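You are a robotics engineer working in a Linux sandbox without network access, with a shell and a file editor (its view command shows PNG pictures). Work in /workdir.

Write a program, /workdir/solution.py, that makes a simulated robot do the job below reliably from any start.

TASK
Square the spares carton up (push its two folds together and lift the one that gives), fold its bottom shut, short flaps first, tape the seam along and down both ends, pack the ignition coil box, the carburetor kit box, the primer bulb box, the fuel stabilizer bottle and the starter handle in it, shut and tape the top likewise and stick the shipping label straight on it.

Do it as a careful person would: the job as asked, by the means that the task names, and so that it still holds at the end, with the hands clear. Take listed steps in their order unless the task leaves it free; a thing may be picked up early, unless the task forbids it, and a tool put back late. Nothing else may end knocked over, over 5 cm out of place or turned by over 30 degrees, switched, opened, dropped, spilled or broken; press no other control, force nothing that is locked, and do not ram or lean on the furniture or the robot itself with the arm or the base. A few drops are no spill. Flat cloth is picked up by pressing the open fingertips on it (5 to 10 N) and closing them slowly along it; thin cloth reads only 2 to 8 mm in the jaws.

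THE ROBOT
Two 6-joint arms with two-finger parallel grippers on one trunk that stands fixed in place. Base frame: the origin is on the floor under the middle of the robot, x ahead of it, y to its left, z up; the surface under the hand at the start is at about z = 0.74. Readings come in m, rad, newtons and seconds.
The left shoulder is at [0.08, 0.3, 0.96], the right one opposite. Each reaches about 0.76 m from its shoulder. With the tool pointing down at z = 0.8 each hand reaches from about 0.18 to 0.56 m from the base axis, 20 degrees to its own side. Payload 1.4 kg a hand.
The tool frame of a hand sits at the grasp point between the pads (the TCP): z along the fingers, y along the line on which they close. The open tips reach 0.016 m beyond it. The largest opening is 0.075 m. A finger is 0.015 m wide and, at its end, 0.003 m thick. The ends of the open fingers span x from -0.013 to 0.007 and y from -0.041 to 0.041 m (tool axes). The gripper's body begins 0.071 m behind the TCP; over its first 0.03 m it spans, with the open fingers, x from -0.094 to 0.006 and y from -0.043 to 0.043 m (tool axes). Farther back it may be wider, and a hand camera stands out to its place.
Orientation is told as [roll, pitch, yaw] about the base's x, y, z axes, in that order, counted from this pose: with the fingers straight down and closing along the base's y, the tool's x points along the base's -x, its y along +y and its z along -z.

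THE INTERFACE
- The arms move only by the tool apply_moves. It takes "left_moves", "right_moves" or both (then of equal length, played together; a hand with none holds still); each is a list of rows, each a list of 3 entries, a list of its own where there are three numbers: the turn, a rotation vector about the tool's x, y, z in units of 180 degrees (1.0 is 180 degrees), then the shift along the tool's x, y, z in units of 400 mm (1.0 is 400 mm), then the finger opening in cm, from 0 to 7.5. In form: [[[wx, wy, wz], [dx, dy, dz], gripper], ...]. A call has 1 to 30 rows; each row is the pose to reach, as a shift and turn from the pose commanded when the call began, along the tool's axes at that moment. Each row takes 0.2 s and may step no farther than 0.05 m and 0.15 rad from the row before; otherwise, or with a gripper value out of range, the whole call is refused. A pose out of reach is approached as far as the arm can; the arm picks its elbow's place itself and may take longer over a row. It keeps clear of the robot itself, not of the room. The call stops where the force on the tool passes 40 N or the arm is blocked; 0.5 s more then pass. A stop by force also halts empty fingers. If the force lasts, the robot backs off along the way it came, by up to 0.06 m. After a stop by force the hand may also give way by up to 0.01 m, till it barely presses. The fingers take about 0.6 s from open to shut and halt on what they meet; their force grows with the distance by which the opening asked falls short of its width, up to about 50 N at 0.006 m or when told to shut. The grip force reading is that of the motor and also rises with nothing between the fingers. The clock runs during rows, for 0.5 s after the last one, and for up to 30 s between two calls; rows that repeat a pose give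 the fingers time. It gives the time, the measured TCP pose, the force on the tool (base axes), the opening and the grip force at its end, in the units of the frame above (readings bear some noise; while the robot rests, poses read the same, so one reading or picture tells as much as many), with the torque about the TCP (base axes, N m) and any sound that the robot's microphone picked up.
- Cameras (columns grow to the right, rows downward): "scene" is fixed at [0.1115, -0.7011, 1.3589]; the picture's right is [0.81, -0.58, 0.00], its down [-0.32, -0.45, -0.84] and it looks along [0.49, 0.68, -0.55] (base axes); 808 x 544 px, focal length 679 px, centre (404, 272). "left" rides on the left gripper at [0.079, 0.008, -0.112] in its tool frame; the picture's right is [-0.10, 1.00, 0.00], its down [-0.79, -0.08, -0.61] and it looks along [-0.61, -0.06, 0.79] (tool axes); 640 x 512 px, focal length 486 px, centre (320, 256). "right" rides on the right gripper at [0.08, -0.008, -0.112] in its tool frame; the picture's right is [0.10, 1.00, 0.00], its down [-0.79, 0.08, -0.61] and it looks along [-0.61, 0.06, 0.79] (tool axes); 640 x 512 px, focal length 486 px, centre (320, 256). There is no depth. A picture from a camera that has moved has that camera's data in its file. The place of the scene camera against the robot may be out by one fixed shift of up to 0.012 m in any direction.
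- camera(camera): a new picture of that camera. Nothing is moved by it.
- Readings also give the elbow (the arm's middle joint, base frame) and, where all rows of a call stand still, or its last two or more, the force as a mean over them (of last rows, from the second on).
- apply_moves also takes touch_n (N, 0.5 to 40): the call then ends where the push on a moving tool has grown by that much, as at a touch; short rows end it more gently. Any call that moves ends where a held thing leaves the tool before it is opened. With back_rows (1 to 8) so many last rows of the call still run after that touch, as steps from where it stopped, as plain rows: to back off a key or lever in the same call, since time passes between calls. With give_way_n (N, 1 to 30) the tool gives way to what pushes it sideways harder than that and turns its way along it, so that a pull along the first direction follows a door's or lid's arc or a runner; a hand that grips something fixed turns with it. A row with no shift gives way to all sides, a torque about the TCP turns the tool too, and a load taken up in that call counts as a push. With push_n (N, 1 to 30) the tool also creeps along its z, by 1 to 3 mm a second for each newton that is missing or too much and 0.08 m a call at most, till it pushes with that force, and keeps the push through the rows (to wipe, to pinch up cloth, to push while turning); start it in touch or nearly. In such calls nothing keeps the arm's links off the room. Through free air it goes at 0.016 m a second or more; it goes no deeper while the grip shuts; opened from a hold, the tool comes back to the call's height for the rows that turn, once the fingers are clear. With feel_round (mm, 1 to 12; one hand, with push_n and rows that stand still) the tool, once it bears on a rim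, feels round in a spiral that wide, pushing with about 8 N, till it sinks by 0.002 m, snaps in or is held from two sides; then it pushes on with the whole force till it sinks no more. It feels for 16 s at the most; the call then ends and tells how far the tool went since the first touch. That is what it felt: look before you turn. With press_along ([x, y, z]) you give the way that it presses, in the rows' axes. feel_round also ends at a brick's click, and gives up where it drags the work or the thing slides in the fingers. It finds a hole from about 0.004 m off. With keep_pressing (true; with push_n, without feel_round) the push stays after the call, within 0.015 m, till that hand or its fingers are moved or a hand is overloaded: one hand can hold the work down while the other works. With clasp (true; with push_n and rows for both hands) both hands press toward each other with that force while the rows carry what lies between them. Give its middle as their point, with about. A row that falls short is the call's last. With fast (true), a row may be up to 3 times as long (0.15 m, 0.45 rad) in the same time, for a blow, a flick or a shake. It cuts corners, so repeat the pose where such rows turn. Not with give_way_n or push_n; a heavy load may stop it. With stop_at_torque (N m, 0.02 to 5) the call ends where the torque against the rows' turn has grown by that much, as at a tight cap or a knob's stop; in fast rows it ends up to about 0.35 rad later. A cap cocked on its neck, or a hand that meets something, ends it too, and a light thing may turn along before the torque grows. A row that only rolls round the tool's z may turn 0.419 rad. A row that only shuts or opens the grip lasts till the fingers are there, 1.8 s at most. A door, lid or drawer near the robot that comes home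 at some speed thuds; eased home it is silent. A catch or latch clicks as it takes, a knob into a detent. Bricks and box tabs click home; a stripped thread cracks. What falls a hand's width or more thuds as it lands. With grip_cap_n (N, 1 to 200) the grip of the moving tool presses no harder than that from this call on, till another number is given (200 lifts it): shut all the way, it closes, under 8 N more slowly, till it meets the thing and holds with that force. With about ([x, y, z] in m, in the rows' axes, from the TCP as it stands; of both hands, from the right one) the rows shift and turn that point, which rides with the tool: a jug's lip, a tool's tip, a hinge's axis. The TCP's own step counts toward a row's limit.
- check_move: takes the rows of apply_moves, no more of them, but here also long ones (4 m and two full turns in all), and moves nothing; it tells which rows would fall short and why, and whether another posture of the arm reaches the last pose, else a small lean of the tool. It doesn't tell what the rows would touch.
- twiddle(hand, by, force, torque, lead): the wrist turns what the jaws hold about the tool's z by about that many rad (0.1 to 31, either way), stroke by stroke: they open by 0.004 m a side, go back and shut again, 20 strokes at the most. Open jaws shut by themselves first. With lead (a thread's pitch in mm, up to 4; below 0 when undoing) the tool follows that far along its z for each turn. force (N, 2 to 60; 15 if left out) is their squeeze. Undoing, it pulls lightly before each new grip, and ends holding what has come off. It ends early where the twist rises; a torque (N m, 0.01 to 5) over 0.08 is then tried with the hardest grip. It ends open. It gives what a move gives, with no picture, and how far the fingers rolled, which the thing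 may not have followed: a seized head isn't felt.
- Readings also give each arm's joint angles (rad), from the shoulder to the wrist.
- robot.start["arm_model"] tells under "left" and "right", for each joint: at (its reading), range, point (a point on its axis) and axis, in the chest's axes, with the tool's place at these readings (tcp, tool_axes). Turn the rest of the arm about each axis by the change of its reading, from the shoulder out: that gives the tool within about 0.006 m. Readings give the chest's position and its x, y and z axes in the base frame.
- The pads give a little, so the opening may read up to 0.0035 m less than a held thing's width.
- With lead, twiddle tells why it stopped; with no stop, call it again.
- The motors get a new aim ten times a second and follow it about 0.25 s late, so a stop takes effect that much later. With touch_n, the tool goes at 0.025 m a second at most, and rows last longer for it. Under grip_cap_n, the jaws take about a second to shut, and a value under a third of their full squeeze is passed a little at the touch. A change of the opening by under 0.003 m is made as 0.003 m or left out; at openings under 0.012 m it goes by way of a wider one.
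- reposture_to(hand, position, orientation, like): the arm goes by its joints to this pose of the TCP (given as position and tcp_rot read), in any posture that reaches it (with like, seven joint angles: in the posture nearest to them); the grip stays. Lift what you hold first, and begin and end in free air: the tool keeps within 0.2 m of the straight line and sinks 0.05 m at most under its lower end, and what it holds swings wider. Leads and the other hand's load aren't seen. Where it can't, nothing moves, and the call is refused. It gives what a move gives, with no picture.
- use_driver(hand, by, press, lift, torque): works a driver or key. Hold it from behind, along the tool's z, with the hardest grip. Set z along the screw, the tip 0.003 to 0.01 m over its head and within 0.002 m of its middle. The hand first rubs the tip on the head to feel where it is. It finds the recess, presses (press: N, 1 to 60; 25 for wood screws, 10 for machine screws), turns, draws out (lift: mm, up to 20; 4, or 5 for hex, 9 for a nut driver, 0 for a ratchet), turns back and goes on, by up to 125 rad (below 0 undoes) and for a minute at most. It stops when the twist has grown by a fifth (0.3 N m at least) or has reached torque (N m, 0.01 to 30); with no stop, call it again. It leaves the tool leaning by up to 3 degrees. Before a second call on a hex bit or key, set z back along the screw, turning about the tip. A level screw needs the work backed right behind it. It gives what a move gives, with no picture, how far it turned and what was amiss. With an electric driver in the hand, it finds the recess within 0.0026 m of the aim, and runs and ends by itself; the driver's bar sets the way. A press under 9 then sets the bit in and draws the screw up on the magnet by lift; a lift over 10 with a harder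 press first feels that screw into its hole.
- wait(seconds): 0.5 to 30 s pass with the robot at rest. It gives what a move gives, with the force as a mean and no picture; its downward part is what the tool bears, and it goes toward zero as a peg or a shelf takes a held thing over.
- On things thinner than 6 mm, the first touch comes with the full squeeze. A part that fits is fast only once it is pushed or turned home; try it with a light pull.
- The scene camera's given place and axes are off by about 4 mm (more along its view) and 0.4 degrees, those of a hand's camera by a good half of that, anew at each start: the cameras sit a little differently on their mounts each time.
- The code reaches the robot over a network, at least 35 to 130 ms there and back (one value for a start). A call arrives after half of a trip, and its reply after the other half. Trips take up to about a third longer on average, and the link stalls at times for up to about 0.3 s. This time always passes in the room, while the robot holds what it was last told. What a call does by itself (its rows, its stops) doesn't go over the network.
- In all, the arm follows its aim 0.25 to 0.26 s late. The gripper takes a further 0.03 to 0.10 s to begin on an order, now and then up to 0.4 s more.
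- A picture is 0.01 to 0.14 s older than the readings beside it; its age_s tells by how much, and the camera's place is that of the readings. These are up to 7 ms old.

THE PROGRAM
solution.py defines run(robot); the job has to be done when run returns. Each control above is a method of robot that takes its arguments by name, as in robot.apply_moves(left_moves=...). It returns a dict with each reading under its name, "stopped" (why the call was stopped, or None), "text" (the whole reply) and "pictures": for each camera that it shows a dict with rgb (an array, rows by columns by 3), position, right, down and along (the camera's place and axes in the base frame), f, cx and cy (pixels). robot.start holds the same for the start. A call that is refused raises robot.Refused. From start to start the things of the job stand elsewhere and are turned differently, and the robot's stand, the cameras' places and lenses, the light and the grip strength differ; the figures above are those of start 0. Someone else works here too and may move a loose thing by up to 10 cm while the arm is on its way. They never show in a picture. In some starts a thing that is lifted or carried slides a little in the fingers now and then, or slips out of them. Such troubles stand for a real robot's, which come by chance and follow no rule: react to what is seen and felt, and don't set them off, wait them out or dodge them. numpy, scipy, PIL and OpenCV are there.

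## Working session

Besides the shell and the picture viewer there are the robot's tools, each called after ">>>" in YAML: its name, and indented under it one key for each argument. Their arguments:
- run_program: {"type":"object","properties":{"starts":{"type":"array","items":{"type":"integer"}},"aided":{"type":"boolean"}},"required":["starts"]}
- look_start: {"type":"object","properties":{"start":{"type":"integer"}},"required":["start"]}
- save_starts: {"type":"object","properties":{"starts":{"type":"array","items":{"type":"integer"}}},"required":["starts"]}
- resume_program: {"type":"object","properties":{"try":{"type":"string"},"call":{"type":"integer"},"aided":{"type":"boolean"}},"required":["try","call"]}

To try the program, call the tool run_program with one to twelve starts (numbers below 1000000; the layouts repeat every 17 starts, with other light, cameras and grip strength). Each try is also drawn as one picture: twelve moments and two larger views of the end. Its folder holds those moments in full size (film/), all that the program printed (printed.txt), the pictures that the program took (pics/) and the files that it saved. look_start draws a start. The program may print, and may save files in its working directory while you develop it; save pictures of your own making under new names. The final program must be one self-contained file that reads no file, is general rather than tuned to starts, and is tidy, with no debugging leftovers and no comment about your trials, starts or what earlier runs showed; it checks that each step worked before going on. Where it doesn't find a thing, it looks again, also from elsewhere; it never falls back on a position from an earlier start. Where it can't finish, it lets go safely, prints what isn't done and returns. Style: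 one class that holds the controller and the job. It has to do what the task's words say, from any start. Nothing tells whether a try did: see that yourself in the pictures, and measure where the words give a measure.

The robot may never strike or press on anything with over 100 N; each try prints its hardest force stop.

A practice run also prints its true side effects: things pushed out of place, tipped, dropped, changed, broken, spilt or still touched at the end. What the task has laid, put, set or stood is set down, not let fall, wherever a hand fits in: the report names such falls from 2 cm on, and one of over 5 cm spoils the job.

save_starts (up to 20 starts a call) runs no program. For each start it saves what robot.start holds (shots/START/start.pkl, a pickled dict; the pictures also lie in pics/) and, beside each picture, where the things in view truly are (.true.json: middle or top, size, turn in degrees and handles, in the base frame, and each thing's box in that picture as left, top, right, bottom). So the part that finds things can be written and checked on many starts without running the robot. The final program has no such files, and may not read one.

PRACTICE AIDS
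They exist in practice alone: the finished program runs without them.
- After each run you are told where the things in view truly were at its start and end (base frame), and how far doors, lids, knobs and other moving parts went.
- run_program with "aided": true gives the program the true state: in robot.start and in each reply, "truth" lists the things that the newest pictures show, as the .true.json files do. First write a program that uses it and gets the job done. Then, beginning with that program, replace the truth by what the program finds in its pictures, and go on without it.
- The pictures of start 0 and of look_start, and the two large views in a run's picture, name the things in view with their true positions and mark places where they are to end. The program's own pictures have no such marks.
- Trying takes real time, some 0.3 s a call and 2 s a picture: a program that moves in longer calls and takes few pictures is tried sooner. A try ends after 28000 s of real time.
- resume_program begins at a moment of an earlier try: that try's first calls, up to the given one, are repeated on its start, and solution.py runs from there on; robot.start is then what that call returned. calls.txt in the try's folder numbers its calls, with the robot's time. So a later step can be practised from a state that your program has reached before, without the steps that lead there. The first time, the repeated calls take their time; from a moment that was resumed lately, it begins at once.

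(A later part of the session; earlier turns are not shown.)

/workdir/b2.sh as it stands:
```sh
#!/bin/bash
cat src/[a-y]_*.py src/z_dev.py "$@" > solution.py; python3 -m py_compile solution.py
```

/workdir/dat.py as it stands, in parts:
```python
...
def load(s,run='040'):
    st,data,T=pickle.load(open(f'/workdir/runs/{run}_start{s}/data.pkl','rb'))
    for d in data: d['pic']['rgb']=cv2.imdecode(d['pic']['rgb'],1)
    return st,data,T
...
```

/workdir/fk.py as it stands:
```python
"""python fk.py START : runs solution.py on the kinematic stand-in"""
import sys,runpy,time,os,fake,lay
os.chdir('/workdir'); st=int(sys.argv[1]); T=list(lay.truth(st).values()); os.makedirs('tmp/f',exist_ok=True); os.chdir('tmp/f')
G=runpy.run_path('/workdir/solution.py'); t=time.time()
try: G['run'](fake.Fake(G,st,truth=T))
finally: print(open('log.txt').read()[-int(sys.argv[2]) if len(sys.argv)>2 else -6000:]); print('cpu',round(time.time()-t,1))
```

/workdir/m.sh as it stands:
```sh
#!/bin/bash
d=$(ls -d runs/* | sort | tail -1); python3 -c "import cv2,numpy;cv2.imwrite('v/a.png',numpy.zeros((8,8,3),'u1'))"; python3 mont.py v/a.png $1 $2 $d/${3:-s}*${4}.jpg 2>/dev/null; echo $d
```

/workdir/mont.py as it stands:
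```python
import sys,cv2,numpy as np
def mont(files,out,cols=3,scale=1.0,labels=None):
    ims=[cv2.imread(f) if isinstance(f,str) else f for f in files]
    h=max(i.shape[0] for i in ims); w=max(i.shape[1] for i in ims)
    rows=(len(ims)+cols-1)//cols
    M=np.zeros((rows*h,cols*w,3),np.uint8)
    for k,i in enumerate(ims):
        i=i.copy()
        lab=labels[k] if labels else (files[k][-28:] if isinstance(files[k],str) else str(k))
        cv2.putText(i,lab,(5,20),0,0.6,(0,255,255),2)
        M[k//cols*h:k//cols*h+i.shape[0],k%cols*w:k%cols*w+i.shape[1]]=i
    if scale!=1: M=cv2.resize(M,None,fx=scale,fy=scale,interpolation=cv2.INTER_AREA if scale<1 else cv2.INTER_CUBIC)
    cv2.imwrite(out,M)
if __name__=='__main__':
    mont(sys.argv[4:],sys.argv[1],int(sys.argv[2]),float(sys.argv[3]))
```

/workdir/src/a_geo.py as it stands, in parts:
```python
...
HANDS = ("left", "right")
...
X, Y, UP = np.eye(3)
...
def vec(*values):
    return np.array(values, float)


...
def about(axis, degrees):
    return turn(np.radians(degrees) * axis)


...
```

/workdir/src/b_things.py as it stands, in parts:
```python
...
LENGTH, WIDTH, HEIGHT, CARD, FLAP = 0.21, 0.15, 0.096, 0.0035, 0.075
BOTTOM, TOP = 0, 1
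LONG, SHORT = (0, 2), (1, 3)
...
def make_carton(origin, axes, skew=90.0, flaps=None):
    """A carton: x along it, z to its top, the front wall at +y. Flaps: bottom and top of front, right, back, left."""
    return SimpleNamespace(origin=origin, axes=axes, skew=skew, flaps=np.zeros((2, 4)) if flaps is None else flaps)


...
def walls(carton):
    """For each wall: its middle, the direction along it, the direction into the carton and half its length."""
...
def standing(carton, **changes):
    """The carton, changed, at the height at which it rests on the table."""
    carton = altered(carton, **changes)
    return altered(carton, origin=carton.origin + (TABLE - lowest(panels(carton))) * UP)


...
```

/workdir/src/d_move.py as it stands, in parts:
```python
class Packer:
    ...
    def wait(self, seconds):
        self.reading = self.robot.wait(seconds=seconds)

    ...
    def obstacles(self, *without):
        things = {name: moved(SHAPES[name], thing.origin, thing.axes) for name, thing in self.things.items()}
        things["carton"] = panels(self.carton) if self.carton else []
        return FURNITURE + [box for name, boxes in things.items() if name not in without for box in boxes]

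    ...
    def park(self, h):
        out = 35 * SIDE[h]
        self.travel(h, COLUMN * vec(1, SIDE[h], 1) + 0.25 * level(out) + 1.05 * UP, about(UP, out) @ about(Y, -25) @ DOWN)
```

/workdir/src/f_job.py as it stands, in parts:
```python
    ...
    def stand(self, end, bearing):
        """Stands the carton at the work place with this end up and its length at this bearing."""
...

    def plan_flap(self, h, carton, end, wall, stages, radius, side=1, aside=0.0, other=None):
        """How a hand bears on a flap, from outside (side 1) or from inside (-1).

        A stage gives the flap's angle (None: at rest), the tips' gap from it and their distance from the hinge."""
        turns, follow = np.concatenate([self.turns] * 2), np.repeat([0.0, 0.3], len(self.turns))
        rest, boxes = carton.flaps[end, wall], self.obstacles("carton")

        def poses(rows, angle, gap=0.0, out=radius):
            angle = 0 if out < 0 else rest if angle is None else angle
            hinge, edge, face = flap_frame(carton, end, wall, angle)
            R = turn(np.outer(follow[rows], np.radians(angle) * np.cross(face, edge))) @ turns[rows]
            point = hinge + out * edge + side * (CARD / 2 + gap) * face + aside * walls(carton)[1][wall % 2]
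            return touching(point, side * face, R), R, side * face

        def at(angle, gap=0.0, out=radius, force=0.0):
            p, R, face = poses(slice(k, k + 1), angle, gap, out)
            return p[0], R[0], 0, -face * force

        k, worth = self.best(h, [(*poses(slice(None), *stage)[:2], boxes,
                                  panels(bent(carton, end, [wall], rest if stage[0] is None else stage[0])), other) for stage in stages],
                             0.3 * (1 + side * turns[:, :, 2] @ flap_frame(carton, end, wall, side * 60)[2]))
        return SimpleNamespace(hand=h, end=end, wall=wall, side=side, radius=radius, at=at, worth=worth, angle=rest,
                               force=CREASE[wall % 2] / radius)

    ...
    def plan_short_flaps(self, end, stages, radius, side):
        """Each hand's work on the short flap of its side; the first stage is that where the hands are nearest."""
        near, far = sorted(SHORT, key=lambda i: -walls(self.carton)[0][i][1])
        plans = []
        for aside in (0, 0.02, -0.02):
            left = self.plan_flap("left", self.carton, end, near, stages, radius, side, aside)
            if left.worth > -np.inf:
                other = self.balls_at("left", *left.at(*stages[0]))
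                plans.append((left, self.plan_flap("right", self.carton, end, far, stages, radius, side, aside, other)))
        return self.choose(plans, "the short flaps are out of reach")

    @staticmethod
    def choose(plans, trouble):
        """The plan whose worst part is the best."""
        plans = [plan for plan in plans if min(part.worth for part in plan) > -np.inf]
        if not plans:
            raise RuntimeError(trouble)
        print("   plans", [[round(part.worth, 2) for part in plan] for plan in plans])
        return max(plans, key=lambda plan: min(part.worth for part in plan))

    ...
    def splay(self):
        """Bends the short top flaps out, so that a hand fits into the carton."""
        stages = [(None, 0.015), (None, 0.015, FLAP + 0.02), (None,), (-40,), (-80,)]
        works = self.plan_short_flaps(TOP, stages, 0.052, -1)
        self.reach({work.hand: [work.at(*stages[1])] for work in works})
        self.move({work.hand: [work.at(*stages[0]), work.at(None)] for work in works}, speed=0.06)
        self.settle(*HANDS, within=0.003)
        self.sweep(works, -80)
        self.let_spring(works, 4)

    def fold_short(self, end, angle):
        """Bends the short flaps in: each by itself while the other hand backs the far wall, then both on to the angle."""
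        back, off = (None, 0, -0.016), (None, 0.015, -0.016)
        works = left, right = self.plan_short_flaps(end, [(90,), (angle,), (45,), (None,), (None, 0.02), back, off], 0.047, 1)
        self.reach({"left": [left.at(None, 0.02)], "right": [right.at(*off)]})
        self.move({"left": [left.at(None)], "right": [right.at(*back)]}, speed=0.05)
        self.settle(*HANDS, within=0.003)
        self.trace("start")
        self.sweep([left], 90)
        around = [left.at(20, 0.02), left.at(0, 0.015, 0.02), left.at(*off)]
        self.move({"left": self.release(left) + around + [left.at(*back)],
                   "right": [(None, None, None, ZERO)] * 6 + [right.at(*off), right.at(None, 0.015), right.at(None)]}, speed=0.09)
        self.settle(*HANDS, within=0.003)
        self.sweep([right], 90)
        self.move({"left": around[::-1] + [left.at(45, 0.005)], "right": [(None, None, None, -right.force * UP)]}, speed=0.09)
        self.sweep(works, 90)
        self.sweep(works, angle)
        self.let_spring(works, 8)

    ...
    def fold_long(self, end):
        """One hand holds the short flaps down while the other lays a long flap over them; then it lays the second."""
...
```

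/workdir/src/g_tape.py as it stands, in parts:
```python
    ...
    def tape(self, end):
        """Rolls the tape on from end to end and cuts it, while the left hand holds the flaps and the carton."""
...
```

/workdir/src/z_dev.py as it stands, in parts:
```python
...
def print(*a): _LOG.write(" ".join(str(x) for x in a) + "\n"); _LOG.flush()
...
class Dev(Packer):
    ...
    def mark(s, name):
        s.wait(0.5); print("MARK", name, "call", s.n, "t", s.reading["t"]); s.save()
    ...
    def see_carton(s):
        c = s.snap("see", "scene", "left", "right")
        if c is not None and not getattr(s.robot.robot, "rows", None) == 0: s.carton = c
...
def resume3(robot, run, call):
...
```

```bash
cd /workdir && grep -v "  #" runs/045_start3/log.txt | cut -c1-130; ./m.sh 3 .6 's*' scene
```

```text
at [ 0.388 -0.003  0.864] x -90.5 z [-0. -0. -1.] skew 90 bot [1 0 0 0] top [0 0 ? 0]
   carry plan 0 115 1.23
== see #50 at [0.39  0.001 0.864] x -65.8 z [-0. -0. -1.] skew 90 bot [1 0 0 0] top [0 0 ? 0]
MARK up call 51 t 89.6
   plans [[np.float64(0.53), np.float64(0.47)], [np.float64(0.5), np.float64(0.43)], [np.float64(0.64), np.float64(0.5)]]
== start #57 at [0.39  0.001 0.864] x -65.7 z [-0.  0. -1.] skew 90 bot [1 0 0 0] top [0 0 0 0]
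   sweep left -1 r 0.046 f 2.4 [0.1 0.1 0.1]
   sweep left 16 r 0.047 f 4.5 [ 1.4 -3.6 -2.8]
   sweep left 38 r 0.047 f 5.1 [ 1.5 -3.7 -3.2]
   sweep left 62 r 0.048 f 5.7 [ 1.1 -2.4 -5.1]
   sweep left 87 r 0.048 f 6.4 [-0.3 -0.3 -6.4]
   sweep right 1 r 0.050 f 2.4 [-0.3  0.5 -0.7]
   sweep right 16 r 0.041 f 4.0 [-1.7  3.5 -1. ]
   sweep right 27 r 0.034 f 6.2 [-2.3  5.4 -2.2]
   sweep right 42 r 0.036 f 6.9 [-2.7  6.3 -4.7]
   sweep right 58 r 0.037 f 6.9 [-1.9  5.4 -7. ]
   sweep right 64 r 0.037 f 6.9 [ -1.5   5.5 -10.9]
   sweep right 70 r 0.037 f 6.9 [ -0.9   4.5 -11.3]
   sweep right 77 r 0.037 f 6.9 [ -0.5   3.7 -11.7]
   sweep right 82 r 0.037 f 6.9 [ -0.5   3.2 -10.7]
   sweep right 88 r 0.037 f 6.9 [-0.8  2.5 -9.4]
   sweep left 44 r 0.049 f 2.4 [-0.5  0.5  0.9]
   sweep right 89 r 0.038 f 6.9 [-0.9  2.7 -7.1]
   sweep left 70 r 0.050 f 2.4 [-0.2 -0.7 -1.5]
   sweep right 89 r 0.038 f 6.9 [-0.9  2.7 -7.1]
   sweep left 89 r 0.050 f 4.2 [-0.6 -0.3 -4.2]
   sweep right 89 r 0.038 f 6.9 [-0.9  2.8 -7.1]
   sweep left 89 r 0.050 f 4.2 [-0.6 -0.3 -4.2]
   sweep right 89 r 0.038 f 6.9 [-0.9  2.8 -7.1]
   sweep left 114 r 0.049 f 3.1 [-0.9  1.2 -2.8]
   sweep right 117 r 0.037 f 6.1 [ 0.2  0.1 -6.9]
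   sweep left 130 r 0.049 f 4.3 [-1.5  2.3 -3.3]
   sweep right 148 r 0.039 f 4.9 [ 1.3 -2.1 -5.2]
   sweep left 151 r 0.047 f 3.9 [-1.8  3.  -1.8]
   sweep right 148 r 0.039 f 4.9 [ 1.3 -2.1 -5.2]
== bent #80 at [0.398 0.012 0.864] x -61.4 z [-0. -0. -1.] skew 88 bot [-1 147 -1 149] top [0 0 0 0]
  STOP 82 ['stops so far: 1', 'stopped in row 3 (left hand): the arm was blocked (forearm on the other arm); the commanded pose is
== see #85 at [0.398 0.012 0.864] x -61.5 z [-0. -0. -1.] skew 88 bot [-1 145 -1 148] top [0 0 0 0]
MARK short call 86 t 140.0
   straddle left 0 (26, 0.028) 1.057753433204025
   straddle left 2 False -inf
   straddle right 0 (22, 0.024) 1.122773880894485
   straddle right 2 False -inf
   plans [[np.float64(1.06), np.float64(0.93), np.float64(0.9)], [np.float64(1.06), np.float64(0.36), np.float64(0.69)]]
runs/045_start3
```

View /workdir/v/a.png

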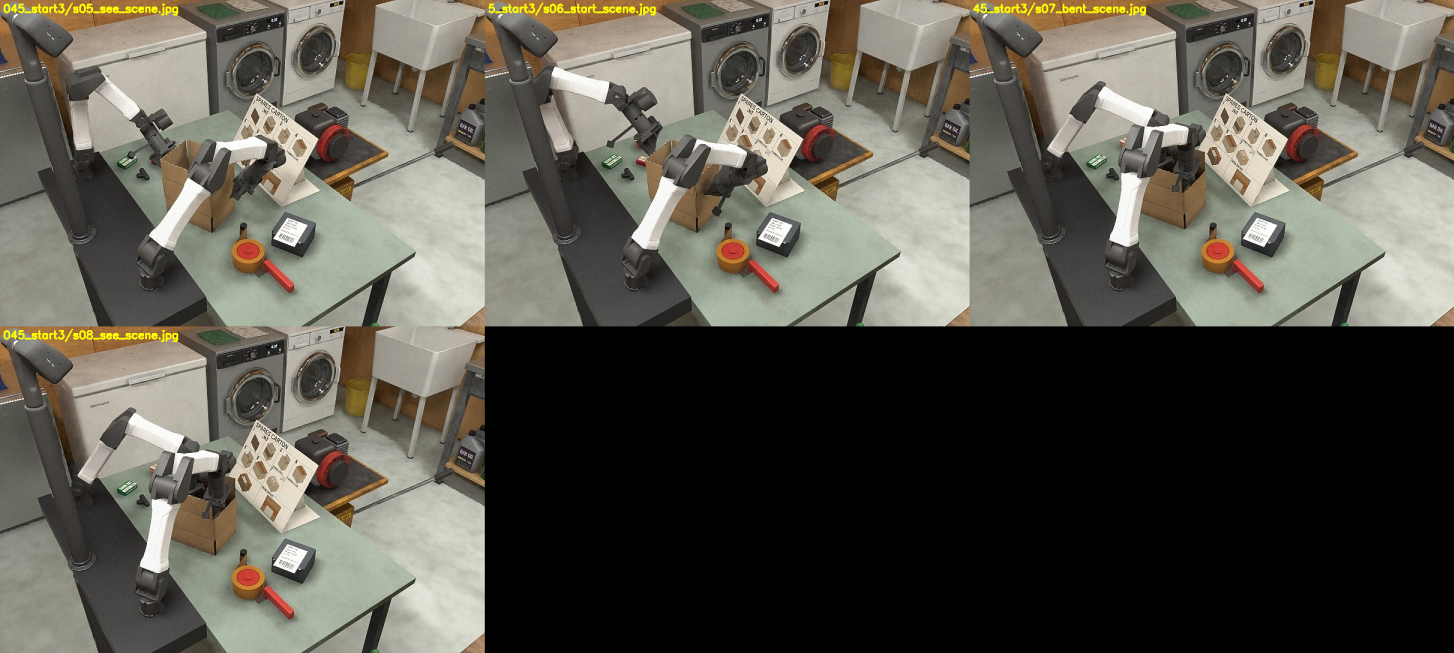

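```bash
cd /workdir && python3 - <<'E'
import re
p='src/f_job.py'; s=open(p).read()
s=s.replace('''    def plan_flap(self, h, carton, end, wall, stages, radius, side=1, aside=0.0, other=None):''','''    def plan_flap(self, h, carton, end, wall, stages, radius, side=1, aside=0.0, other=None, fence=()):''')
s=s.replace('''        rest, boxes = carton.flaps[end, wall], self.obstacles("carton")

        def poses(rows, angle''','''        rest, boxes = carton.flaps[end, wall], self.obstacles("carton") + list(fence)

        def poses(rows, angle''')
old=s[s.index('        """Each hand\'s work on the short flap'):s.index('    @staticmethod\n    def choose')]
new='''        """Each hand's work on the short flap of its side. The arms keep to their sides of the carton's middle."""
        near, far = sorted(SHORT, key=lambda i: -walls(self.carton)[0][i][1])
        fence = [(self.carton.origin, self.carton.axes, vec(0.001, 0.4, 0.6))]
        plans = [max((self.plan_flap(h, self.carton, end, wall, stages, radius, side, aside, fence=fence)
                      for aside in (0, 0.02, -0.02)), key=lambda work: work.worth) for h, wall in zip(HANDS, (near, far))]
        return self.choose([plans], "the short flaps are out of reach")

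'''
s=s.replace(old,new)
open(p,'w').write(s)
E
cat > tmp/dbg2.py <<'E'
def run(robot):
    d=resume3(robot,'036_start3',304)
    d.carton=None; d.wait(.5); d.park('right'); d.park('left')
    class Done(Exception): pass
    def stop(w): raise Done
    d.reach=stop
    def t(f,*a):
        try: f(*a)
        except (Done,RuntimeError) as e: print('  ',f.__name__,e)
    for place,hd in (((.39,0),90),((.39,0),100),((.39,0),115),((.36,0),100),((.36,0),115)):
      print(place,hd)
      up=make_carton(vec(*place,0),about(UP,hd),flaps=np.array([[90.]*4,[0]*4])); dn=make_carton(vec(*place,0),about(UP,hd)@about(X,180))
      d.carton=standing(dn)
      t(d.fold_short,BOTTOM,150); t(d.fold_short,BOTTOM,135)
      d.carton=standing(up)
      t(d.splay); d.carton.flaps[1,[1,3]]=-45; t(d.fold_short,TOP,127)
E
sed -i 's/\[\[round(part.worth, 2) for part in plan\] for plan in plans\]/[[round(float(part.worth), 2) for part in plan] for plan in plans]/' src/f_job.py
./b2.sh tmp/dbg2.py && python3 fk.py 3 4000 2>&1 | cut -c1-150
```

```text
at [0.38  0.002 0.864] x -90.3 z [ 0. -0. -1.] skew 88 bot [90 93 90 ?] top [1 0 0 ?]

cpu 0.0
Traceback (most recent call last):
  File "/workdir/fk.py", line 5, in <module>
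    try: G['run'](fake.Fake(G,st,truth=T))
         ~~~~~~~~^^^^^^^^^^^^^^^^^^^^^^^^^
  File "/workdir/solution.py", line 1291, in run
    d.carton=None; d.wait(.5); d.park('right'); d.park('left')
                               ~~~~~~^^^^^^^^^
  File "/workdir/solution.py", line 628, in park
    self.travel(h, COLUMN * vec(1, SIDE[h], 1) + 0.25 * level(out) + 1.05 * UP, about(UP, out) @ about(Y, -25) @ DOWN)
    ~~~~~~~~~~~^^^^^^^^^^^^^^^^^^^^^^^^^^^^^^^^^^^^^^^^^^^^^^^^^^^^^^^^^^^^^^^^^^^^^^^^^^^^^^^^^^^^^^^^^^^^^^^^^^^^^^^
  File "/workdir/solution.py", line 601, in travel
    way = self.route(h, goal[0], grip, without) if margin[0] > -0.02 else None
          ~~~~~~~~~~^^^^^^^^^^^^^^^^^^^^^^^^^^^
  File "/workdir/solution.py", line 557, in route
    start, boxes, other = self.hand[h].q, self.obstacles(*without), self.balls(OTHER[h])
                                          ~~~~~~~~~~~~~~^^^^^^^^^^
  File "/workdir/solution.py", line 495, in obstacles
    things = {name: moved(SHAPES[name], thing.origin, thing.axes) for name, thing in self.things.items()}
                                        ^^^^^^^^^^^^
AttributeError: 'list' object has no attribute 'origin'
```

```bash
cd /workdir && sed -i "s/    d=resume3(robot,'036_start3',304)/    d=resume3(robot,'044_start3',42)/" tmp/dbg2.py && ./b2.sh tmp/dbg2.py && python3 fk.py 3 4000 2>&1 | cut -c1-150
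```

```text
at [ 0.388 -0.003  0.864] x -90.5 z [-0. -0. -1.] skew 90 bot [1 0 0 0] top [0 0 ? 0]
(0.39, 0) 90
   plans [[0.63, 0.58]]
   fold_short 
   plans [[1.1, 0.96]]
   fold_short 
   splay the short flaps are out of reach
   plans [[0.77, 0.71]]
   fold_short 
(0.39, 0) 100
   plans [[0.46, 0.63]]
   fold_short 
   plans [[0.88, 0.94]]
   fold_short 
   splay the short flaps are out of reach
   plans [[0.68, 0.71]]
   fold_short 
(0.39, 0) 115
   plans [[0.52, 0.51]]
   fold_short 
   plans [[0.91, 1.0]]
   fold_short 
   splay the short flaps are out of reach
   plans [[0.44, 0.56]]
   fold_short 
(0.36, 0) 100
   plans [[0.45, 0.63]]
   fold_short 
   plans [[0.88, 0.94]]
   fold_short 
   splay the short flaps are out of reach
   plans [[0.45, 0.71]]
   fold_short 
(0.36, 0) 115
   plans [[0.43, 0.51]]
   fold_short 
   plans [[0.88, 1.0]]
   fold_short 
   splay the short flaps are out of reach
   plans [[0.31, 0.56]]
   fold_short 

cpu 45.0
```

```bash
cd /workdir && cat > tmp/dbg2.py <<'E'
def run(robot):
    d=resume3(robot,'044_start3',42)
    d.carton=None; d.wait(.5); d.park('right'); d.park('left')
    d.carton=standing(make_carton(vec(.39,0,0),about(UP,100),flaps=np.array([[90.]*4,[0]*4])))
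    near, far = sorted(SHORT, key=lambda i: -walls(d.carton)[0][i][1])
    for h,w in (('left',near),('right',far)):
      for st in ([(None,.015)],[(None,.015,.095)],[(None,)],[(-40,)],[(-80,)],[(None,),(-40,)],[(None,),(-80,)]):
        print(h,st,d.plan_flap(h,d.carton,TOP,w,st,.052,-1).worth)
E
./b2.sh tmp/dbg2.py && python3 fk.py 3 4000 2>&1 | cut -c1-150
```

```text
at [ 0.388 -0.003  0.864] x -90.5 z [-0. -0. -1.] skew 90 bot [1 0 0 0] top [0 0 ? 0]
left [(None, 0.015)] 1.2831549972550258
left [(None, 0.015, 0.095)] 1.2831549972550258
left [(None,)] 1.0660544511261545
left [(-40,)] 1.2996300234612963
left [(-80,)] 1.2996300234612963
left [(None,), (-40,)] 1.0660544511261403
left [(None,), (-80,)] 1.0660544511261494
right [(None, 0.015)] 1.297244397608465
right [(None, 0.015, 0.095)] 1.2887086452149803
right [(None,)] 1.2652184790488568
right [(-40,)] 1.2994398512049259
right [(-80,)] 1.2994398512049259
right [(None,), (-40,)] 1.2652184790488568
right [(None,), (-80,)] 1.2652184790488568

cpu 1.0
```

```bash
cd /workdir && cat > tmp/dbg2.py <<'E'
def run(robot):
    d=resume3(robot,'044_start3',42)
    d.carton=None; d.wait(.5); d.park('right'); d.park('left')
    d.carton=standing(make_carton(vec(.39,0,0),about(UP,100),flaps=np.array([[90.]*4,[0]*4])))
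    near, far = sorted(SHORT, key=lambda i: -walls(d.carton)[0][i][1]); fence = [(d.carton.origin, d.carton.axes, vec(0.001, 0.4, 0.6))]
    for h,w in (('left',near),('right',far)):
      for st in ([(None,.015)],[(None,.015,.095)],[(None,)],[(None,),(-80,)],[(None, 0.015), (None, 0.015, FLAP + 0.02), (None,), (-40,), (-80,)]):
        print(h,st,d.plan_flap(h,d.carton,TOP,w,st,.052,-1).worth,d.plan_flap(h,d.carton,TOP,w,st,.052,-1,fence=fence).worth)
E
./b2.sh tmp/dbg2.py && python3 fk.py 3 4000 2>&1 | cut -c1-150
```

```text
at [ 0.388 -0.003  0.864] x -90.5 z [-0. -0. -1.] skew 90 bot [1 0 0 0] top [0 0 ? 0]
left [(None, 0.015)] 1.2831549972550258 1.2162034332512155
left [(None, 0.015, 0.095)] 1.2831549972550258 1.2566127492888235
left [(None,)] 1.0660544511261545 0.8902217457109346
left [(None,), (-80,)] 1.0660544511261494 0.2500637355238251
left [(None, 0.015), (None, 0.015, 0.095), (None,), (-40,), (-80,)] 0.6627541665157513 -inf
right [(None, 0.015)] 1.297244397608465 1.2617412909369752
right [(None, 0.015, 0.095)] 1.2887086452149803 1.2617412909369752
right [(None,)] 1.2652184790488568 0.88642564052969
right [(None,), (-80,)] 1.2652184790488568 0.17490193961854344
right [(None, 0.015), (None, 0.015, 0.095), (None,), (-40,), (-80,)] 1.2389194602185598 -inf

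cpu 3.5
```

```bash
cd /workdir && cat > tmp/dbg2.py <<'E'
def run(robot):
    d=resume3(robot,'044_start3',42)
    d.carton=None; d.wait(.5); d.park('right'); d.park('left')
    for hd in (90,100,115):
      d.carton=standing(make_carton(vec(.39,0,0),about(UP,hd),flaps=np.array([[90.]*4,[0]*4])))
      near, far = sorted(SHORT, key=lambda i: -walls(d.carton)[0][i][1]); fence = [(d.carton.origin, d.carton.axes, vec(0.001, 0.4, 0.6))]
      for h,w in (('left',near),('right',far)):
        st=[(None, 0.012), (None, 0.012, FLAP + 0.02), (-18,), (-45,), (-80,)]
        W=[d.plan_flap(h,d.carton,TOP,w,st,.056,-1,a,fence=fence) for a in (0,.02,-.02)]
        print(hd,h,[(round(w.worth,2),w.at(0)[1][:,2].round(1),w.at(0)[1][:,0].round(1)) for w in W if w.worth>0])
E
./b2.sh tmp/dbg2.py && python3 fk.py 3 4000 2>&1 | cut -c1-250 | sed 's/array//g;s/np.float64//g'
```

```text
at [ 0.388 -0.003  0.864] x -90.5 z [-0. -0. -1.] skew 90 bot [1 0 0 0] top [0 0 ? 0]
90 left [((0.66), ([ 0.2,  0.1, -1. ]), ([-0.8, -0.5, -0.2])), ((0.72), ([ 0.2,  0.1, -1. ]), ([-0.9, -0.2, -0.2])), ((0.66), ([ 0.2,  0.1, -1. ]), ([-0.8, -0.5, -0.2]))]
90 right [((0.68), ([ 0.3, -0.1, -1. ]), ([-0.8,  0.5, -0.3])), ((0.68), ([ 0.3, -0.1, -1. ]), ([-0.8,  0.5, -0.3])), ((0.68), ([ 0.3, -0.1, -1. ]), ([-0.8,  0.5, -0.3]))]
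100 left [((0.58), ([ 0.2,  0.1, -1. ]), ([-0.8, -0.5, -0.2])), ((0.58), ([ 0.2,  0.1, -1. ]), ([-0.8, -0.5, -0.2])), ((0.58), ([ 0.2,  0.1, -1. ]), ([-0.8, -0.5, -0.2]))]
100 right [((0.87), ([ 0.1, -0.2, -1. ]), ([-1. ,  0.2, -0.1])), ((0.84), ([ 0.3, -0.1, -1. ]), ([-0.9,  0.2, -0.3])), ((0.81), ([ 0.1, -0.2, -1. ]), ([-1. ,  0.2, -0.1]))]
115 left [((0.39), ([ 0.2,  0.1, -1. ]), ([-0.7, -0.7, -0.2])), ((0.4), ([ 0.2,  0.1, -1. ]), ([-0.7, -0.7, -0.2])), ((0.39), ([ 0.2,  0.1, -1. ]), ([-0.7, -0.7, -0.2]))]
115 right [((0.7), ([ 0.6,  0. , -0.8]), ([-0.8, -0. , -0.6])), ((0.7), ([ 0.6,  0. , -0.8]), ([-0.8, -0. , -0.6])), ((0.84), ([ 0.1, -0.2, -1. ]), ([-1. , -0. , -0.1]))]

cpu 5.7
```

```bash
cd /workdir && python3 - <<'E'
p='src/f_job.py'; s=open(p).read()
s=s.replace('''        stages = [(None, 0.015), (None, 0.015, FLAP + 0.02), (None,), (-40,), (-80,)]
        works = self.plan_short_flaps(TOP, stages, 0.052, -1)''','''        stages = [(None, 0.012), (None, 0.012, FLAP + 0.02), (-18,), (-45,), (-80,)]
        works = self.plan_short_flaps(TOP, stages, 0.056, -1)''')
s=s.replace("self.choose([plans], \"the short flaps are out of reach\")","self.choose([plans], \"the short flaps are out of reach\")")
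s=s.replace("[(90,), (angle,), (45,), (None,), (None, 0.02), back, off], 0.047, 1)","[(90,), (angle,), (45,), (None,), (None, 0.02), back, off], 0.052, 1)")
open(p,'w').write(s)
E
cat > e27.py <<'E'
def run(robot):
    d=resume3(robot,'045_start3',51)
    d.fold_short(BOTTOM,130); d.see_carton(); d.mark('short')
    d.fold_long(BOTTOM); d.see_carton(); d.mark('long')
    d.place=vec(.42,-.02,0); d.stand(BOTTOM,150); d.mark('turned')
    d.tape(BOTTOM); d.see_carton(); d.mark('taped')
E
./b2.sh e27.py && python3 fk.py 3 30000 2>&1 | grep -v "sweep\|  #" | head -20| cut -c1-150
```

```text
at [0.39  0.001 0.864] x -65.8 z [-0. -0. -1.] skew 90 bot [1 0 0 0] top [0 0 ? 0]
   plans [[0.92, 1.03]]
== start #57 at [0.357 0.123 0.819] x -76.5 z [0.97 0.23 0.  ] skew 2 bot [0 0 0 0] top [? ? 0 ?]
== bent #70 at [0.357 0.123 0.819] x -76.5 z [0.97 0.23 0.  ] skew 2 bot [0 0 0 0] top [? ? 0 ?]
== see #75 at [0.357 0.123 0.819] x -76.5 z [0.97 0.23 0.  ] skew 2 bot [0 0 0 0] top [? ? 0 ?]
MARK short call 76 t 34.9
   straddle left 0 (26, 0.028) 1.0744354421568554
   straddle left 2 False -inf
   straddle right 0 (26, 0.028) 1.0753159704516901
   straddle right 2 False -inf
   plans [[1.07, 1.08, 0.9], [1.07, 0.2, 0.78]]
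== above #82 at [0.357 0.123 0.819] x -76.5 z [0.97 0.23 0.  ] skew 2 bot [0 0 0 0] top [? ? 0 ?]
== straddled #85 at [0.357 0.123 0.819] x -76.5 z [0.97 0.23 0.  ] skew 2 bot [0 0 0 0] top [? ? 0 ?]
== first #90 at [0.357 0.123 0.819] x -76.5 z [0.97 0.23 0.  ] skew 2 bot [0 0 0 0] top [? ? 0 ?]
== bent #98 at [0.357 0.123 0.819] x -76.5 z [0.97 0.23 0.  ] skew 2 bot [0 0 0 0] top [? ? 0 ?]
== see #103 at [0.357 0.123 0.819] x -76.5 z [0.97 0.23 0.  ] skew 2 bot [0 0 0 0] top [? ? 0 ?]
MARK long call 104 t 71.7
   carry plan 0 150 1.1300000000000001
== see #112 at [0.357 0.123 0.819] x -76.5 z [0.97 0.23 0.  ] skew 2 bot [0 0 0 0] top [? ? 0 ?]
MARK turned call 113 t 86.3
```

>>> resume_program:
  try: "045_start3"
  call: 51
  aided: true

```text
start 3: the program crashed; ended at 134 s after 29 calls; force stops 0; side effects: spares carton back bottom is still touched; picture: runs/046_start3/film.png
truly, at the start (base frame, m): spares carton middle [0.357, 0.124, 0.742], turned -76.0 degrees; ignition coil box middle [0.568, 0.298, 0.758], turned -24.0 degrees; spares carton inside top [0.316, 0.114, 0.818], turned -76.0 degrees; carburetor kit box middle [0.275, 0.443, 0.752], turned 23.0 degrees; primer bulb box middle [0.443, 0.494, 0.756], turned -74.0 degrees; fuel stabilizer bottle middle [0.397, 0.355, 0.753], turned -61.0 degrees; starter handle middle [0.289, 0.322, 0.75], turned -93.0 degrees; shipping label middle [0.549, -0.338, 0.815], turned -63.0 degrees; spares carton back bottom flap middle [0.308, -0.042, 0.751], turned to 0.0 degrees (shut 90.0, open 0.0); spares carton right bottom flap middle [0.319, -0.071, 0.744], turned to -0.0 degrees (shut 90.0, open 0.0); spares carton front bottom flap middle [0.273, 0.103, 0.742], turned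 to 0.0 degrees (shut 90.0, open 0.0); spares carton back wall middle [0.392, -0.022, 0.751], turned to 178.0 degrees (shut 90.0, open 0.0); spares carton left bottom flap middle [0.27, 0.134, 0.748], turned to 0.0 degrees (shut 90.0, open 0.0); spares carton right wall middle [0.399, -0.052, 0.744], turned to 2.0 degrees (shut 90.0, open 0.0); spares carton left wall middle [0.35, 0.153, 0.748], turned to 2.0 degrees (shut 90.0, open 0.0); spares carton back top flap middle [0.476, -0.002, 0.751], turned to 0.0 degrees (shut 90.0, open 0.0)
truly, at the end (base frame, m): spares carton middle [0.258, -0.041, 0.864], turned -23.0 degrees; ignition coil box middle [0.568, 0.298, 0.758], turned -24.0 degrees; carburetor kit box middle [0.275, 0.443, 0.752], turned 23.0 degrees; primer bulb box middle [0.443, 0.494, 0.756], turned -74.0 degrees; starter handle middle [0.289, 0.323, 0.75], turned -93.0 degrees; shipping label middle [0.549, -0.338, 0.815], turned -63.0 degrees; spares carton right bottom flap middle [0.414, -0.046, 0.952], turned to 1.5 degrees (shut 90.0, open 0.0); spares carton back bottom flap middle [0.379, 0.038, 0.963], turned to 0.3 degrees (shut 90.0, open 0.0); spares carton back wall middle [0.383, 0.047, 0.877], turned to 123.3 degrees (shut 90.0, open 0.0); spares carton left bottom flap middle [0.219, 0.036, 0.952], turned to 1.3 degrees (shut 90.0, open 0.0); spares carton right wall middle [0.418, -0.039, 0.87], turned to 56.7 degrees (shut 90.0, open 0.0); spares carton front bottom flap middle [0.254, -0.049, 0.949], turned to 0.2 degrees (shut 90.0, open 0.0); spares carton left wall middle [0.222, 0.045, 0.87], turned to 56.7 degrees (shut 90.0, open 0.0); spares carton back top flap middle [0.386, 0.056, 0.791], turned to -1.4 degrees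 (shut 90.0, open 0.0); spares carton right top flap middle [0.421, -0.031, 0.788], turned to -0.0 degrees (shut 90.0, open 0.0); spares carton front top flap middle [0.261, -0.033, 0.778], turned to -0.4 degrees (shut 90.0, open 0.0)
truly, parts that move: spares carton back bottom flap turns from 90 (shut) to 0 (open) degrees: 0 at the start, -1 to 0.3 on the way, 0.3 at the end; spares carton right bottom flap turns from 90 (shut) to 0 (open) degrees: -0 at the start, -0 to 3.5 on the way, 1.5 at the end; spares carton front bottom flap turns from 90 (shut) to 0 (open) degrees: 0 at the start, 0 to 1.1 on the way, 0.2 at the end; spares carton back wall turns from 90 (shut) to 0 (open) degrees: 178 at the start, 89.1 to 178 on the way, 123.3 at the end; spares carton left bottom flap turns from 90 (shut) to 0 (open) degrees: 0 at the start, 0 to 3.8 on the way, 1.3 at the end; spares carton right wall turns from 90 (shut) to 0 (open) degrees: 2 at the start, 2 to 90.9 on the way, 56.7 at the end; spares carton left wall turns from 90 (shut) to 0 (open) degrees: 2 at the start, 2 to 90.9 on the way, 56.7 at the end; spares carton back top flap turns from 90 (shut) to 0 (open) degrees: 0 at the start, -2.9 to 0 on the way, -1.4 at the end
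Traceback (most recent call last):
  File "solution.py", line 1292, in run
    d.fold_long(BOTTOM); d.see_carton(); d.mark('long')
    ~~~~~~~~~~~^^^^^^^^
  File "solution.py", line 921, in fold_long
    straddle, first, second = self.choose(plans, "the long flaps are out of reach")
                              ~~~~~~~~~~~^^^^^^^^^^^^^^^^^^^^^^^^^^^^^^^^^^^^^^^^^^
  File "solution.py", line 828, in choose
    raise RuntimeError(trouble)
RuntimeError: the long flaps are out of reach
```

```bash
cd /workdir && grep -v "  #" runs/046_start3/log.txt | cut -c1-140 | head -40; head -5 runs/046_start3/calls.txt | cut -c1-150; sed -n '18,56p' runs/046_start3/calls.txt | cut -c1-90 | paste - <(sed -n '18,56p' runs/045_start3/calls.txt | cut -c1-60)
```

```text
at [0.39  0.001 0.864] x -65.8 z [-0. -0. -1.] skew 90 bot [1 0 0 0] top [0 0 ? 0]
   plans [[0.92, 1.03]]
== start #57 at [0.389 0.002 0.864] x -65.9 z [-0. -0. -1.] skew 90 bot [1 0 0 1] top [0 0 0 0]
   sweep left 1 r 0.051 f 2.2 [0.  0.1 0.4]
   sweep left 25 r 0.051 f 2.2 [ 0.5 -1.1 -0.7]
   sweep left 52 r 0.048 f 2.2 [ 0.5 -0.9 -0.6]
   sweep left 82 r 0.041 f 2.2 [ 0.5 -1.1 -1.5]
   sweep left 90 r 0.045 f 6.2 [ 1.6 -2.8 -6.2]
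   sweep right 0 r 0.051 f 2.2 [-0.3 -0.1  0.1]
   sweep right 27 r 0.055 f 2.2 [-0.5  0.9 -1. ]
   sweep right 52 r 0.052 f 2.4 [-1.   1.2 -1.9]
   sweep right 78 r 0.047 f 2.7 [-0.8  1.  -2.5]
   sweep right 97 r 0.047 f 2.7 [-0.5  0.7 -2.8]
   sweep left 40 r 0.055 f 2.2 [-0.6 -2.  -1.1]
   sweep right 104 r 0.045 f 2.4 [-0.8  0.7 -2.7]
   sweep left 61 r 0.052 f 3.5 [-1.  -3.3 -2.5]
   sweep right 105 r 0.043 f 2.3 [-1.   1.  -2.7]
   sweep left 70 r 0.059 f 6.2 [ 0.4 -4.5 -9.4]
   sweep right 107 r 0.037 f 2.2 [-1.6  1.7 -2.8]
   sweep left 93 r 0.040 f 6.2 [ 0.6 -4.  -9.1]
   sweep right 107 r 0.038 f 2.2 [-1.7  1.5 -2.7]
   sweep left 93 r 0.040 f 6.2 [ 0.6 -4.  -9.1]
   sweep right 107 r 0.038 f 2.2 [-1.7  1.5 -2.7]
   sweep left 96 r 0.040 f 6.2 [  2.2  -3.5 -16. ]
   sweep right 107 r 0.028 f 6.2 [  0.8   1.  -11.9]
   sweep left 95 r 0.040 f 6.2 [  2.1  -3.5 -17.5]
   sweep right 106 r 0.027 f 6.2 [  0.8   1.  -12.3]
== bent #74 at [0.287 0.053 0.864] x -23.4 z [ 0.  0. -1.] skew 32 bot [0 1 0 1] top [-1 0 ? 0]
== see #79 at [0.287 0.03  0.871] x -22.5 z [ 0.04  0.1  -0.99] skew 57 bot [0 1 0 1] top [0 0 -1 0]
MARK short call 80 t 133.5
   straddle left 0 False -inf
   straddle left 2 False -inf
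   straddle right 0 (30, 0.016) 0.10053532580559921
   straddle right 2 False -inf
1 2.4 s apply_moves
2 4.8 s apply_moves
3 6.0 s apply_moves
4 7.3 s apply_moves
5 8.5 s apply_moves
18 35.2 s apply_moves	18 35.2 s apply_moves
19 35.3 s camera	19 35.3 s camera
20 37.9 s wait	20 37.9 s wait
21 43.6 s apply_moves	21 43.6 s apply_moves
22 43.7 s camera	22 43.7 s camera
23 43.7 s camera	23 43.7 s camera
24 43.8 s camera	24 43.8 s camera
25 44.9 s wait	25 44.9 s wait
26 51.5 s apply_moves	26 51.5 s apply_moves
27 53.1 s apply_moves	27 53.1 s apply_moves
28 55.1 s apply_moves	28 55.1 s apply_moves
29 57.9 s apply_moves	29 57.9 s apply_moves
30 60.0 s apply_moves	30 60.0 s apply_moves
31 60.1 s camera	31 60.1 s camera
32 60.1 s camera	32 60.1 s camera
33 60.2 s camera	33 60.2 s camera
34 65.5 s apply_moves	34 65.5 s apply_moves
35 66.5 s apply_moves	35 66.5 s apply_moves
36 68.4 s apply_moves	36 68.4 s apply_moves
37 74.0 s apply_moves	37 74.0 s apply_moves
38 76.2 s apply_moves	38 76.2 s apply_moves
39 76.2 s camera	39 76.2 s camera
40 76.3 s camera	40 76.3 s camera
41 76.3 s camera	41 76.3 s camera
42 77.4 s wait	42 77.4 s wait
43 81.0 s apply_moves	43 81.0 s apply_moves
44 82.6 s apply_moves	44 82.6 s apply_moves
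45 84.5 s apply_moves	45 84.5 s apply_moves
46 86.1 s apply_moves	46 86.1 s apply_moves
47 88.3 s apply_moves	47 88.3 s apply_moves
48 88.3 s camera	48 88.3 s camera
49 88.4 s camera	49 88.4 s camera
50 88.5 s camera	50 88.5 s camera
51 89.6 s wait	51 89.6 s wait
52 93.4 s apply_moves	52 93.9 s apply_moves
53 94.9 s apply_moves	53 95.5 s apply_moves
54 95.9 s apply_moves	54 96.5 s apply_moves
55 96.9 s apply_moves	55 97.5 s apply_moves
56 97.8 s apply_moves	56 98.5 s apply_moves
```

View /workdir/runs/046_start3/film.png

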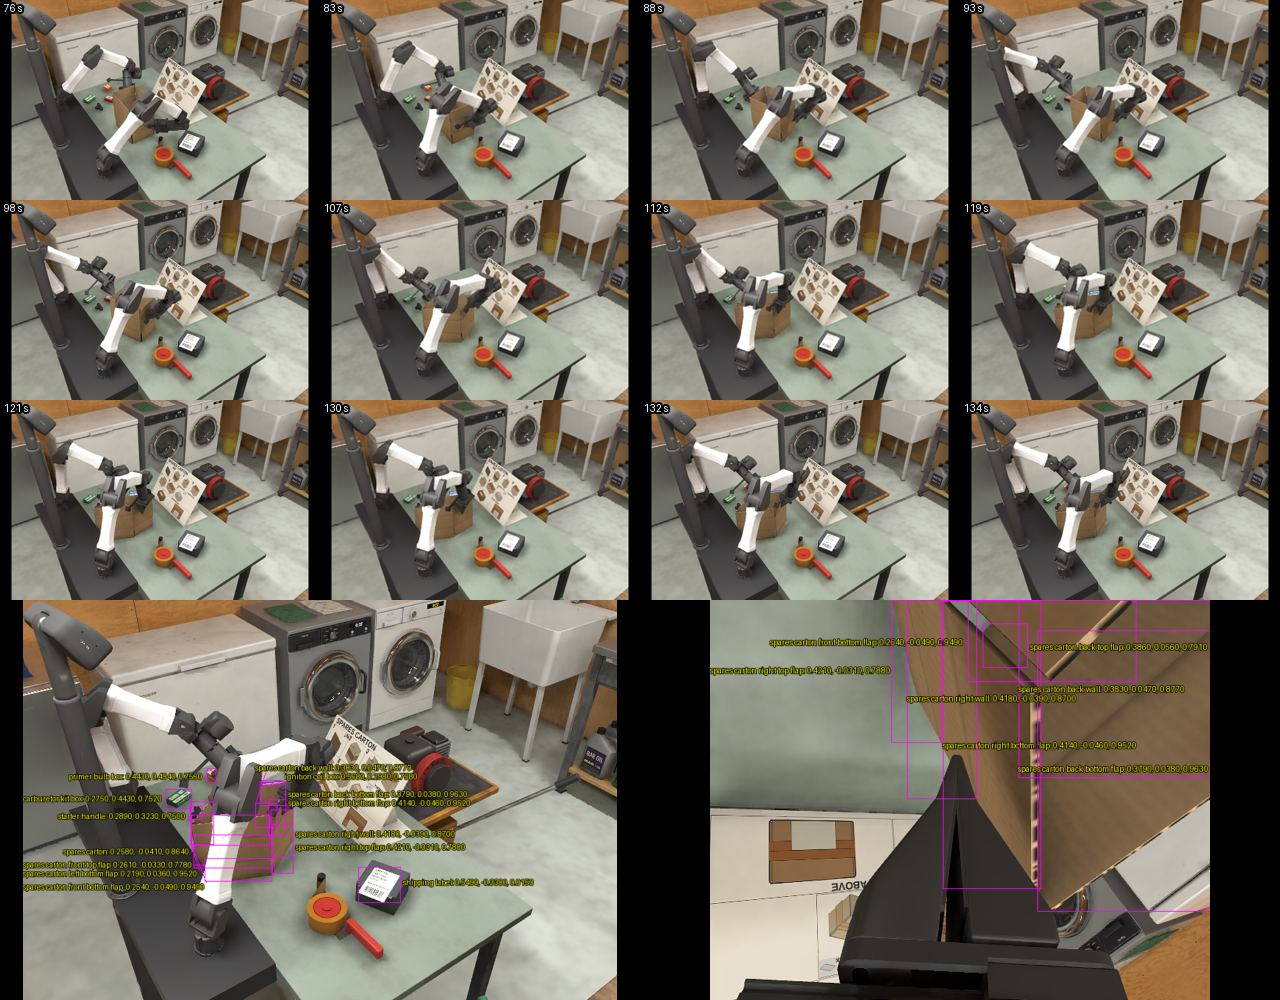

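```bash
cd /workdir && grep -A2 "== start" runs/046_start3/log.txt runs/045_start3/log.txt | cut -c1-170; python3 - <<'E'
import pickle,runpy,numpy as np,os
os.chdir('/workdir'); G=runpy.run_path('solution.py'); np.set_printoptions(precision=3,suppress=True,linewidth=200)
for r in ('045_start3','046_start3'):
    f=open(f'runs/{r}/states.pkl','rb'); S={}
    try:
        while True: n,b=pickle.load(f); S[n]=b
    except EOFError: pass
    for n in sorted(S):
        if 55<=n<=62:
            s=pickle.loads(S[n]); c=s['carton']; out=[]
            for h in ('left','right'):
                p,R,_,_=G['forward'](s['arm'][h],s['hand'][h].q); t=p[0]+s['arm'][h].error[6:9]+R[0]@G['TIP']
                out+=[h[0],(t-c.origin)@c.axes,'z',R[0][:,2]@c.axes,'x',R[0][:,0]@c.axes,'F',(s['hand'][h].push@c.axes).round(1)]
            print(r[:3],n,*out)
E
ls runs/046_start3/film; cd runs/046_start3/film; python3 /workdir/mont.py /workdir/v/a.png 2 1 $(ls | sed -n '4,7p')
```

```text
runs/046_start3/log.txt:== start #57 at [0.389 0.002 0.864] x -65.9 z [-0. -0. -1.] skew 90 bot [1 0 0 1] top [0 0 0 0]
runs/046_start3/log.txt-  #57 t=97.8 l pt [0.324 0.093 0.959] e [-2.1 -0.6 -1.1] deg [0.  0.6 0.1] F [-1.5, 0.2, -0.2] w 0.0 36.5 cmd [3. 2. 2.] [ 0.1 -1.2  0.8]
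runs/046_start3/log.txt-  #57 t=97.8 r pt [ 0.417 -0.108  0.891] e [-0.5  0.9 -1.2] deg [ 0.   0.1 -0. ] F [0.5, -0.4, -0.3] w 0.0 37.9 cmd [-6.  2. -7.] [ 0.4  2.3 -0.1]
--
runs/045_start3/log.txt:== start #57 at [0.39  0.001 0.864] x -65.7 z [-0.  0. -1.] skew 90 bot [1 0 0 0] top [0 0 0 0]
runs/045_start3/log.txt-  #57 t=98.5 l pt [0.323 0.095 0.954] e [-2.4 -0.6 -1. ] deg [ 0.   0.3 -0. ] F [0.6, 1.6, 0.0] w 0.0 36.7 cmd [-8. -3. -0.] [-1.2  1.2 -1. ]
runs/045_start3/log.txt-  #57 t=98.5 r pt [ 0.416 -0.107  0.892] e [-1.3  0.8 -0.7] deg [ 0.   0.3 -0. ] F [0.1, -0.1, -0.7] w 0.0 37.6 cmd [-4.  0. -7.] [-0.1  2.  -0. ]
045 55 l [-0.112  0.02  -0.091] z [ 0.558 -0.138  0.818] x [-0.219  0.926  0.306] F [0. 0. 0.] r [ 0.11   0.02  -0.029] z [-0.788 -0.162  0.594] x [0.04  0.949 0.312] F [0. 0. 0.]
045 56 l [-0.112  0.02  -0.091] z [ 0.558 -0.138  0.818] x [-0.219  0.926  0.306] F [0. 0. 0.] r [ 0.11   0.02  -0.029] z [-0.788 -0.162  0.594] x [0.04  0.949 0.312] F [0. 0. 0.]
045 57 l [-0.112  0.02  -0.091] z [ 0.558 -0.138  0.818] x [-0.219  0.926  0.306] F [0. 0. 0.] r [ 0.11   0.02  -0.029] z [-0.788 -0.162  0.594] x [0.04  0.949 0.312] F [0. 0. 0.]
045 58 l [-0.094  0.02  -0.09 ] z [ 0.465 -0.137  0.874] x [-0.252  0.927  0.279] F [ 2.3 -0.   0.9] r [ 0.11   0.02  -0.029] z [-0.788 -0.162  0.594] x [0.04  0.949 0.312] F [-2.3  0.  -0. ]
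045 59 l [-0.081  0.02  -0.084] z [ 0.385 -0.137  0.913] x [-0.276  0.927  0.255] F [ 3.6 -0.   2.8] r [ 0.11   0.02  -0.029] z [-0.788 -0.162  0.594] x [0.04  0.949 0.312] F [-3.6  0.  -0. ]
045 60 l [-0.068  0.02  -0.07 ] z [ 0.276 -0.136  0.952] x [-0.303  0.927  0.22 ] F [ 2.5 -0.   4.5] r [ 0.11   0.02  -0.029] z [-0.788 -0.162  0.594] x [0.04  0.949 0.312] F [-2.5  0.  -0. ]
045 61 l [-0.061  0.02  -0.052] z [ 0.157 -0.135  0.978] x [-0.328  0.927  0.181] F [ 0.6 -0.   5.7] r [ 0.11   0.02  -0.029] z [-0.788 -0.162  0.594] x [0.04  0.949 0.312] F [-0.6 -0.  -0. ]
045 62 l [-0.112  0.02  -0.028] z [ 0.558 -0.138  0.818] x [-0.219  0.926  0.306] F [0. 0. 0.] r [ 0.11   0.02  -0.092] z [-0.788 -0.162  0.594] x [0.04  0.949 0.312] F [0. 0. 0.]
046 55 l [-0.111  0.02  -0.096] z [ 0.819 -0.158  0.551] x [-0.016  0.955  0.296] F [0. 0. 0.] r [ 0.111  0.02  -0.029] z [-0.625 -0.183  0.759] x [-0.158  0.982  0.107] F [0. 0. 0.]
046 56 l [-0.111  0.02  -0.096] z [ 0.819 -0.158  0.551] x [-0.016  0.955  0.296] F [0. 0. 0.] r [ 0.111  0.02  -0.029] z [-0.625 -0.183  0.759] x [-0.158  0.982  0.107] F [0. 0. 0.]
046 57 l [-0.111  0.02  -0.096] z [ 0.819 -0.158  0.551] x [-0.016  0.955  0.296] F [0. 0. 0.] r [ 0.111  0.02  -0.029] z [-0.625 -0.183  0.759] x [-0.158  0.982  0.107] F [0. 0. 0.]
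046 58 l [-0.09   0.02  -0.094] z [ 0.747 -0.157  0.646] x [-0.051  0.955  0.292] F [ 2.  -0.   0.9] r [ 0.111  0.02  -0.029] z [-0.625 -0.183  0.759] x [-0.158  0.982  0.107] F [-2.  0. -0.]
046 59 l [-0.07   0.02  -0.081] z [ 0.659 -0.157  0.736] x [-0.088  0.955  0.282] F [ 1.5 -0.   1.6] r [ 0.111  0.02  -0.029] z [-0.625 -0.183  0.759] x [-0.158  0.982  0.107] F [-1.5  0.  -0. ]
046 60 l [-0.058  0.02  -0.062] z [ 0.552 -0.156  0.819] x [-0.125  0.956  0.266] F [ 0.6 -0.   2.1] r [ 0.111  0.02  -0.029] z [-0.625 -0.183  0.759] x [-0.158  0.982  0.107] F [-0.6  0.  -0. ]
046 61 l [-0.055  0.02  -0.046] z [ 0.466 -0.155  0.871] x [-0.152  0.956  0.251] F [-0.1  0.   2.2] r [ 0.111  0.02  -0.029] z [-0.625 -0.183  0.759] x [-0.158  0.982  0.108] F [ 0.1 -0.   0. ]
046 62 l [-0.111  0.02  -0.028] z [ 0.819 -0.158  0.551] x [-0.016  0.955  0.296] F [0. 0. 0.] r [ 0.111  0.02  -0.097] z [-0.625 -0.183  0.759] x [-0.158  0.982  0.107] F [0. 0. 0.]
00_76s.png
01_83s.png
02_88s.png
03_93s.png
04_98s.png
05_107s.png
06_112s.png
07_119s.png
08_121s.png
09_130s.png
10_132s.png
11_134s.png
```

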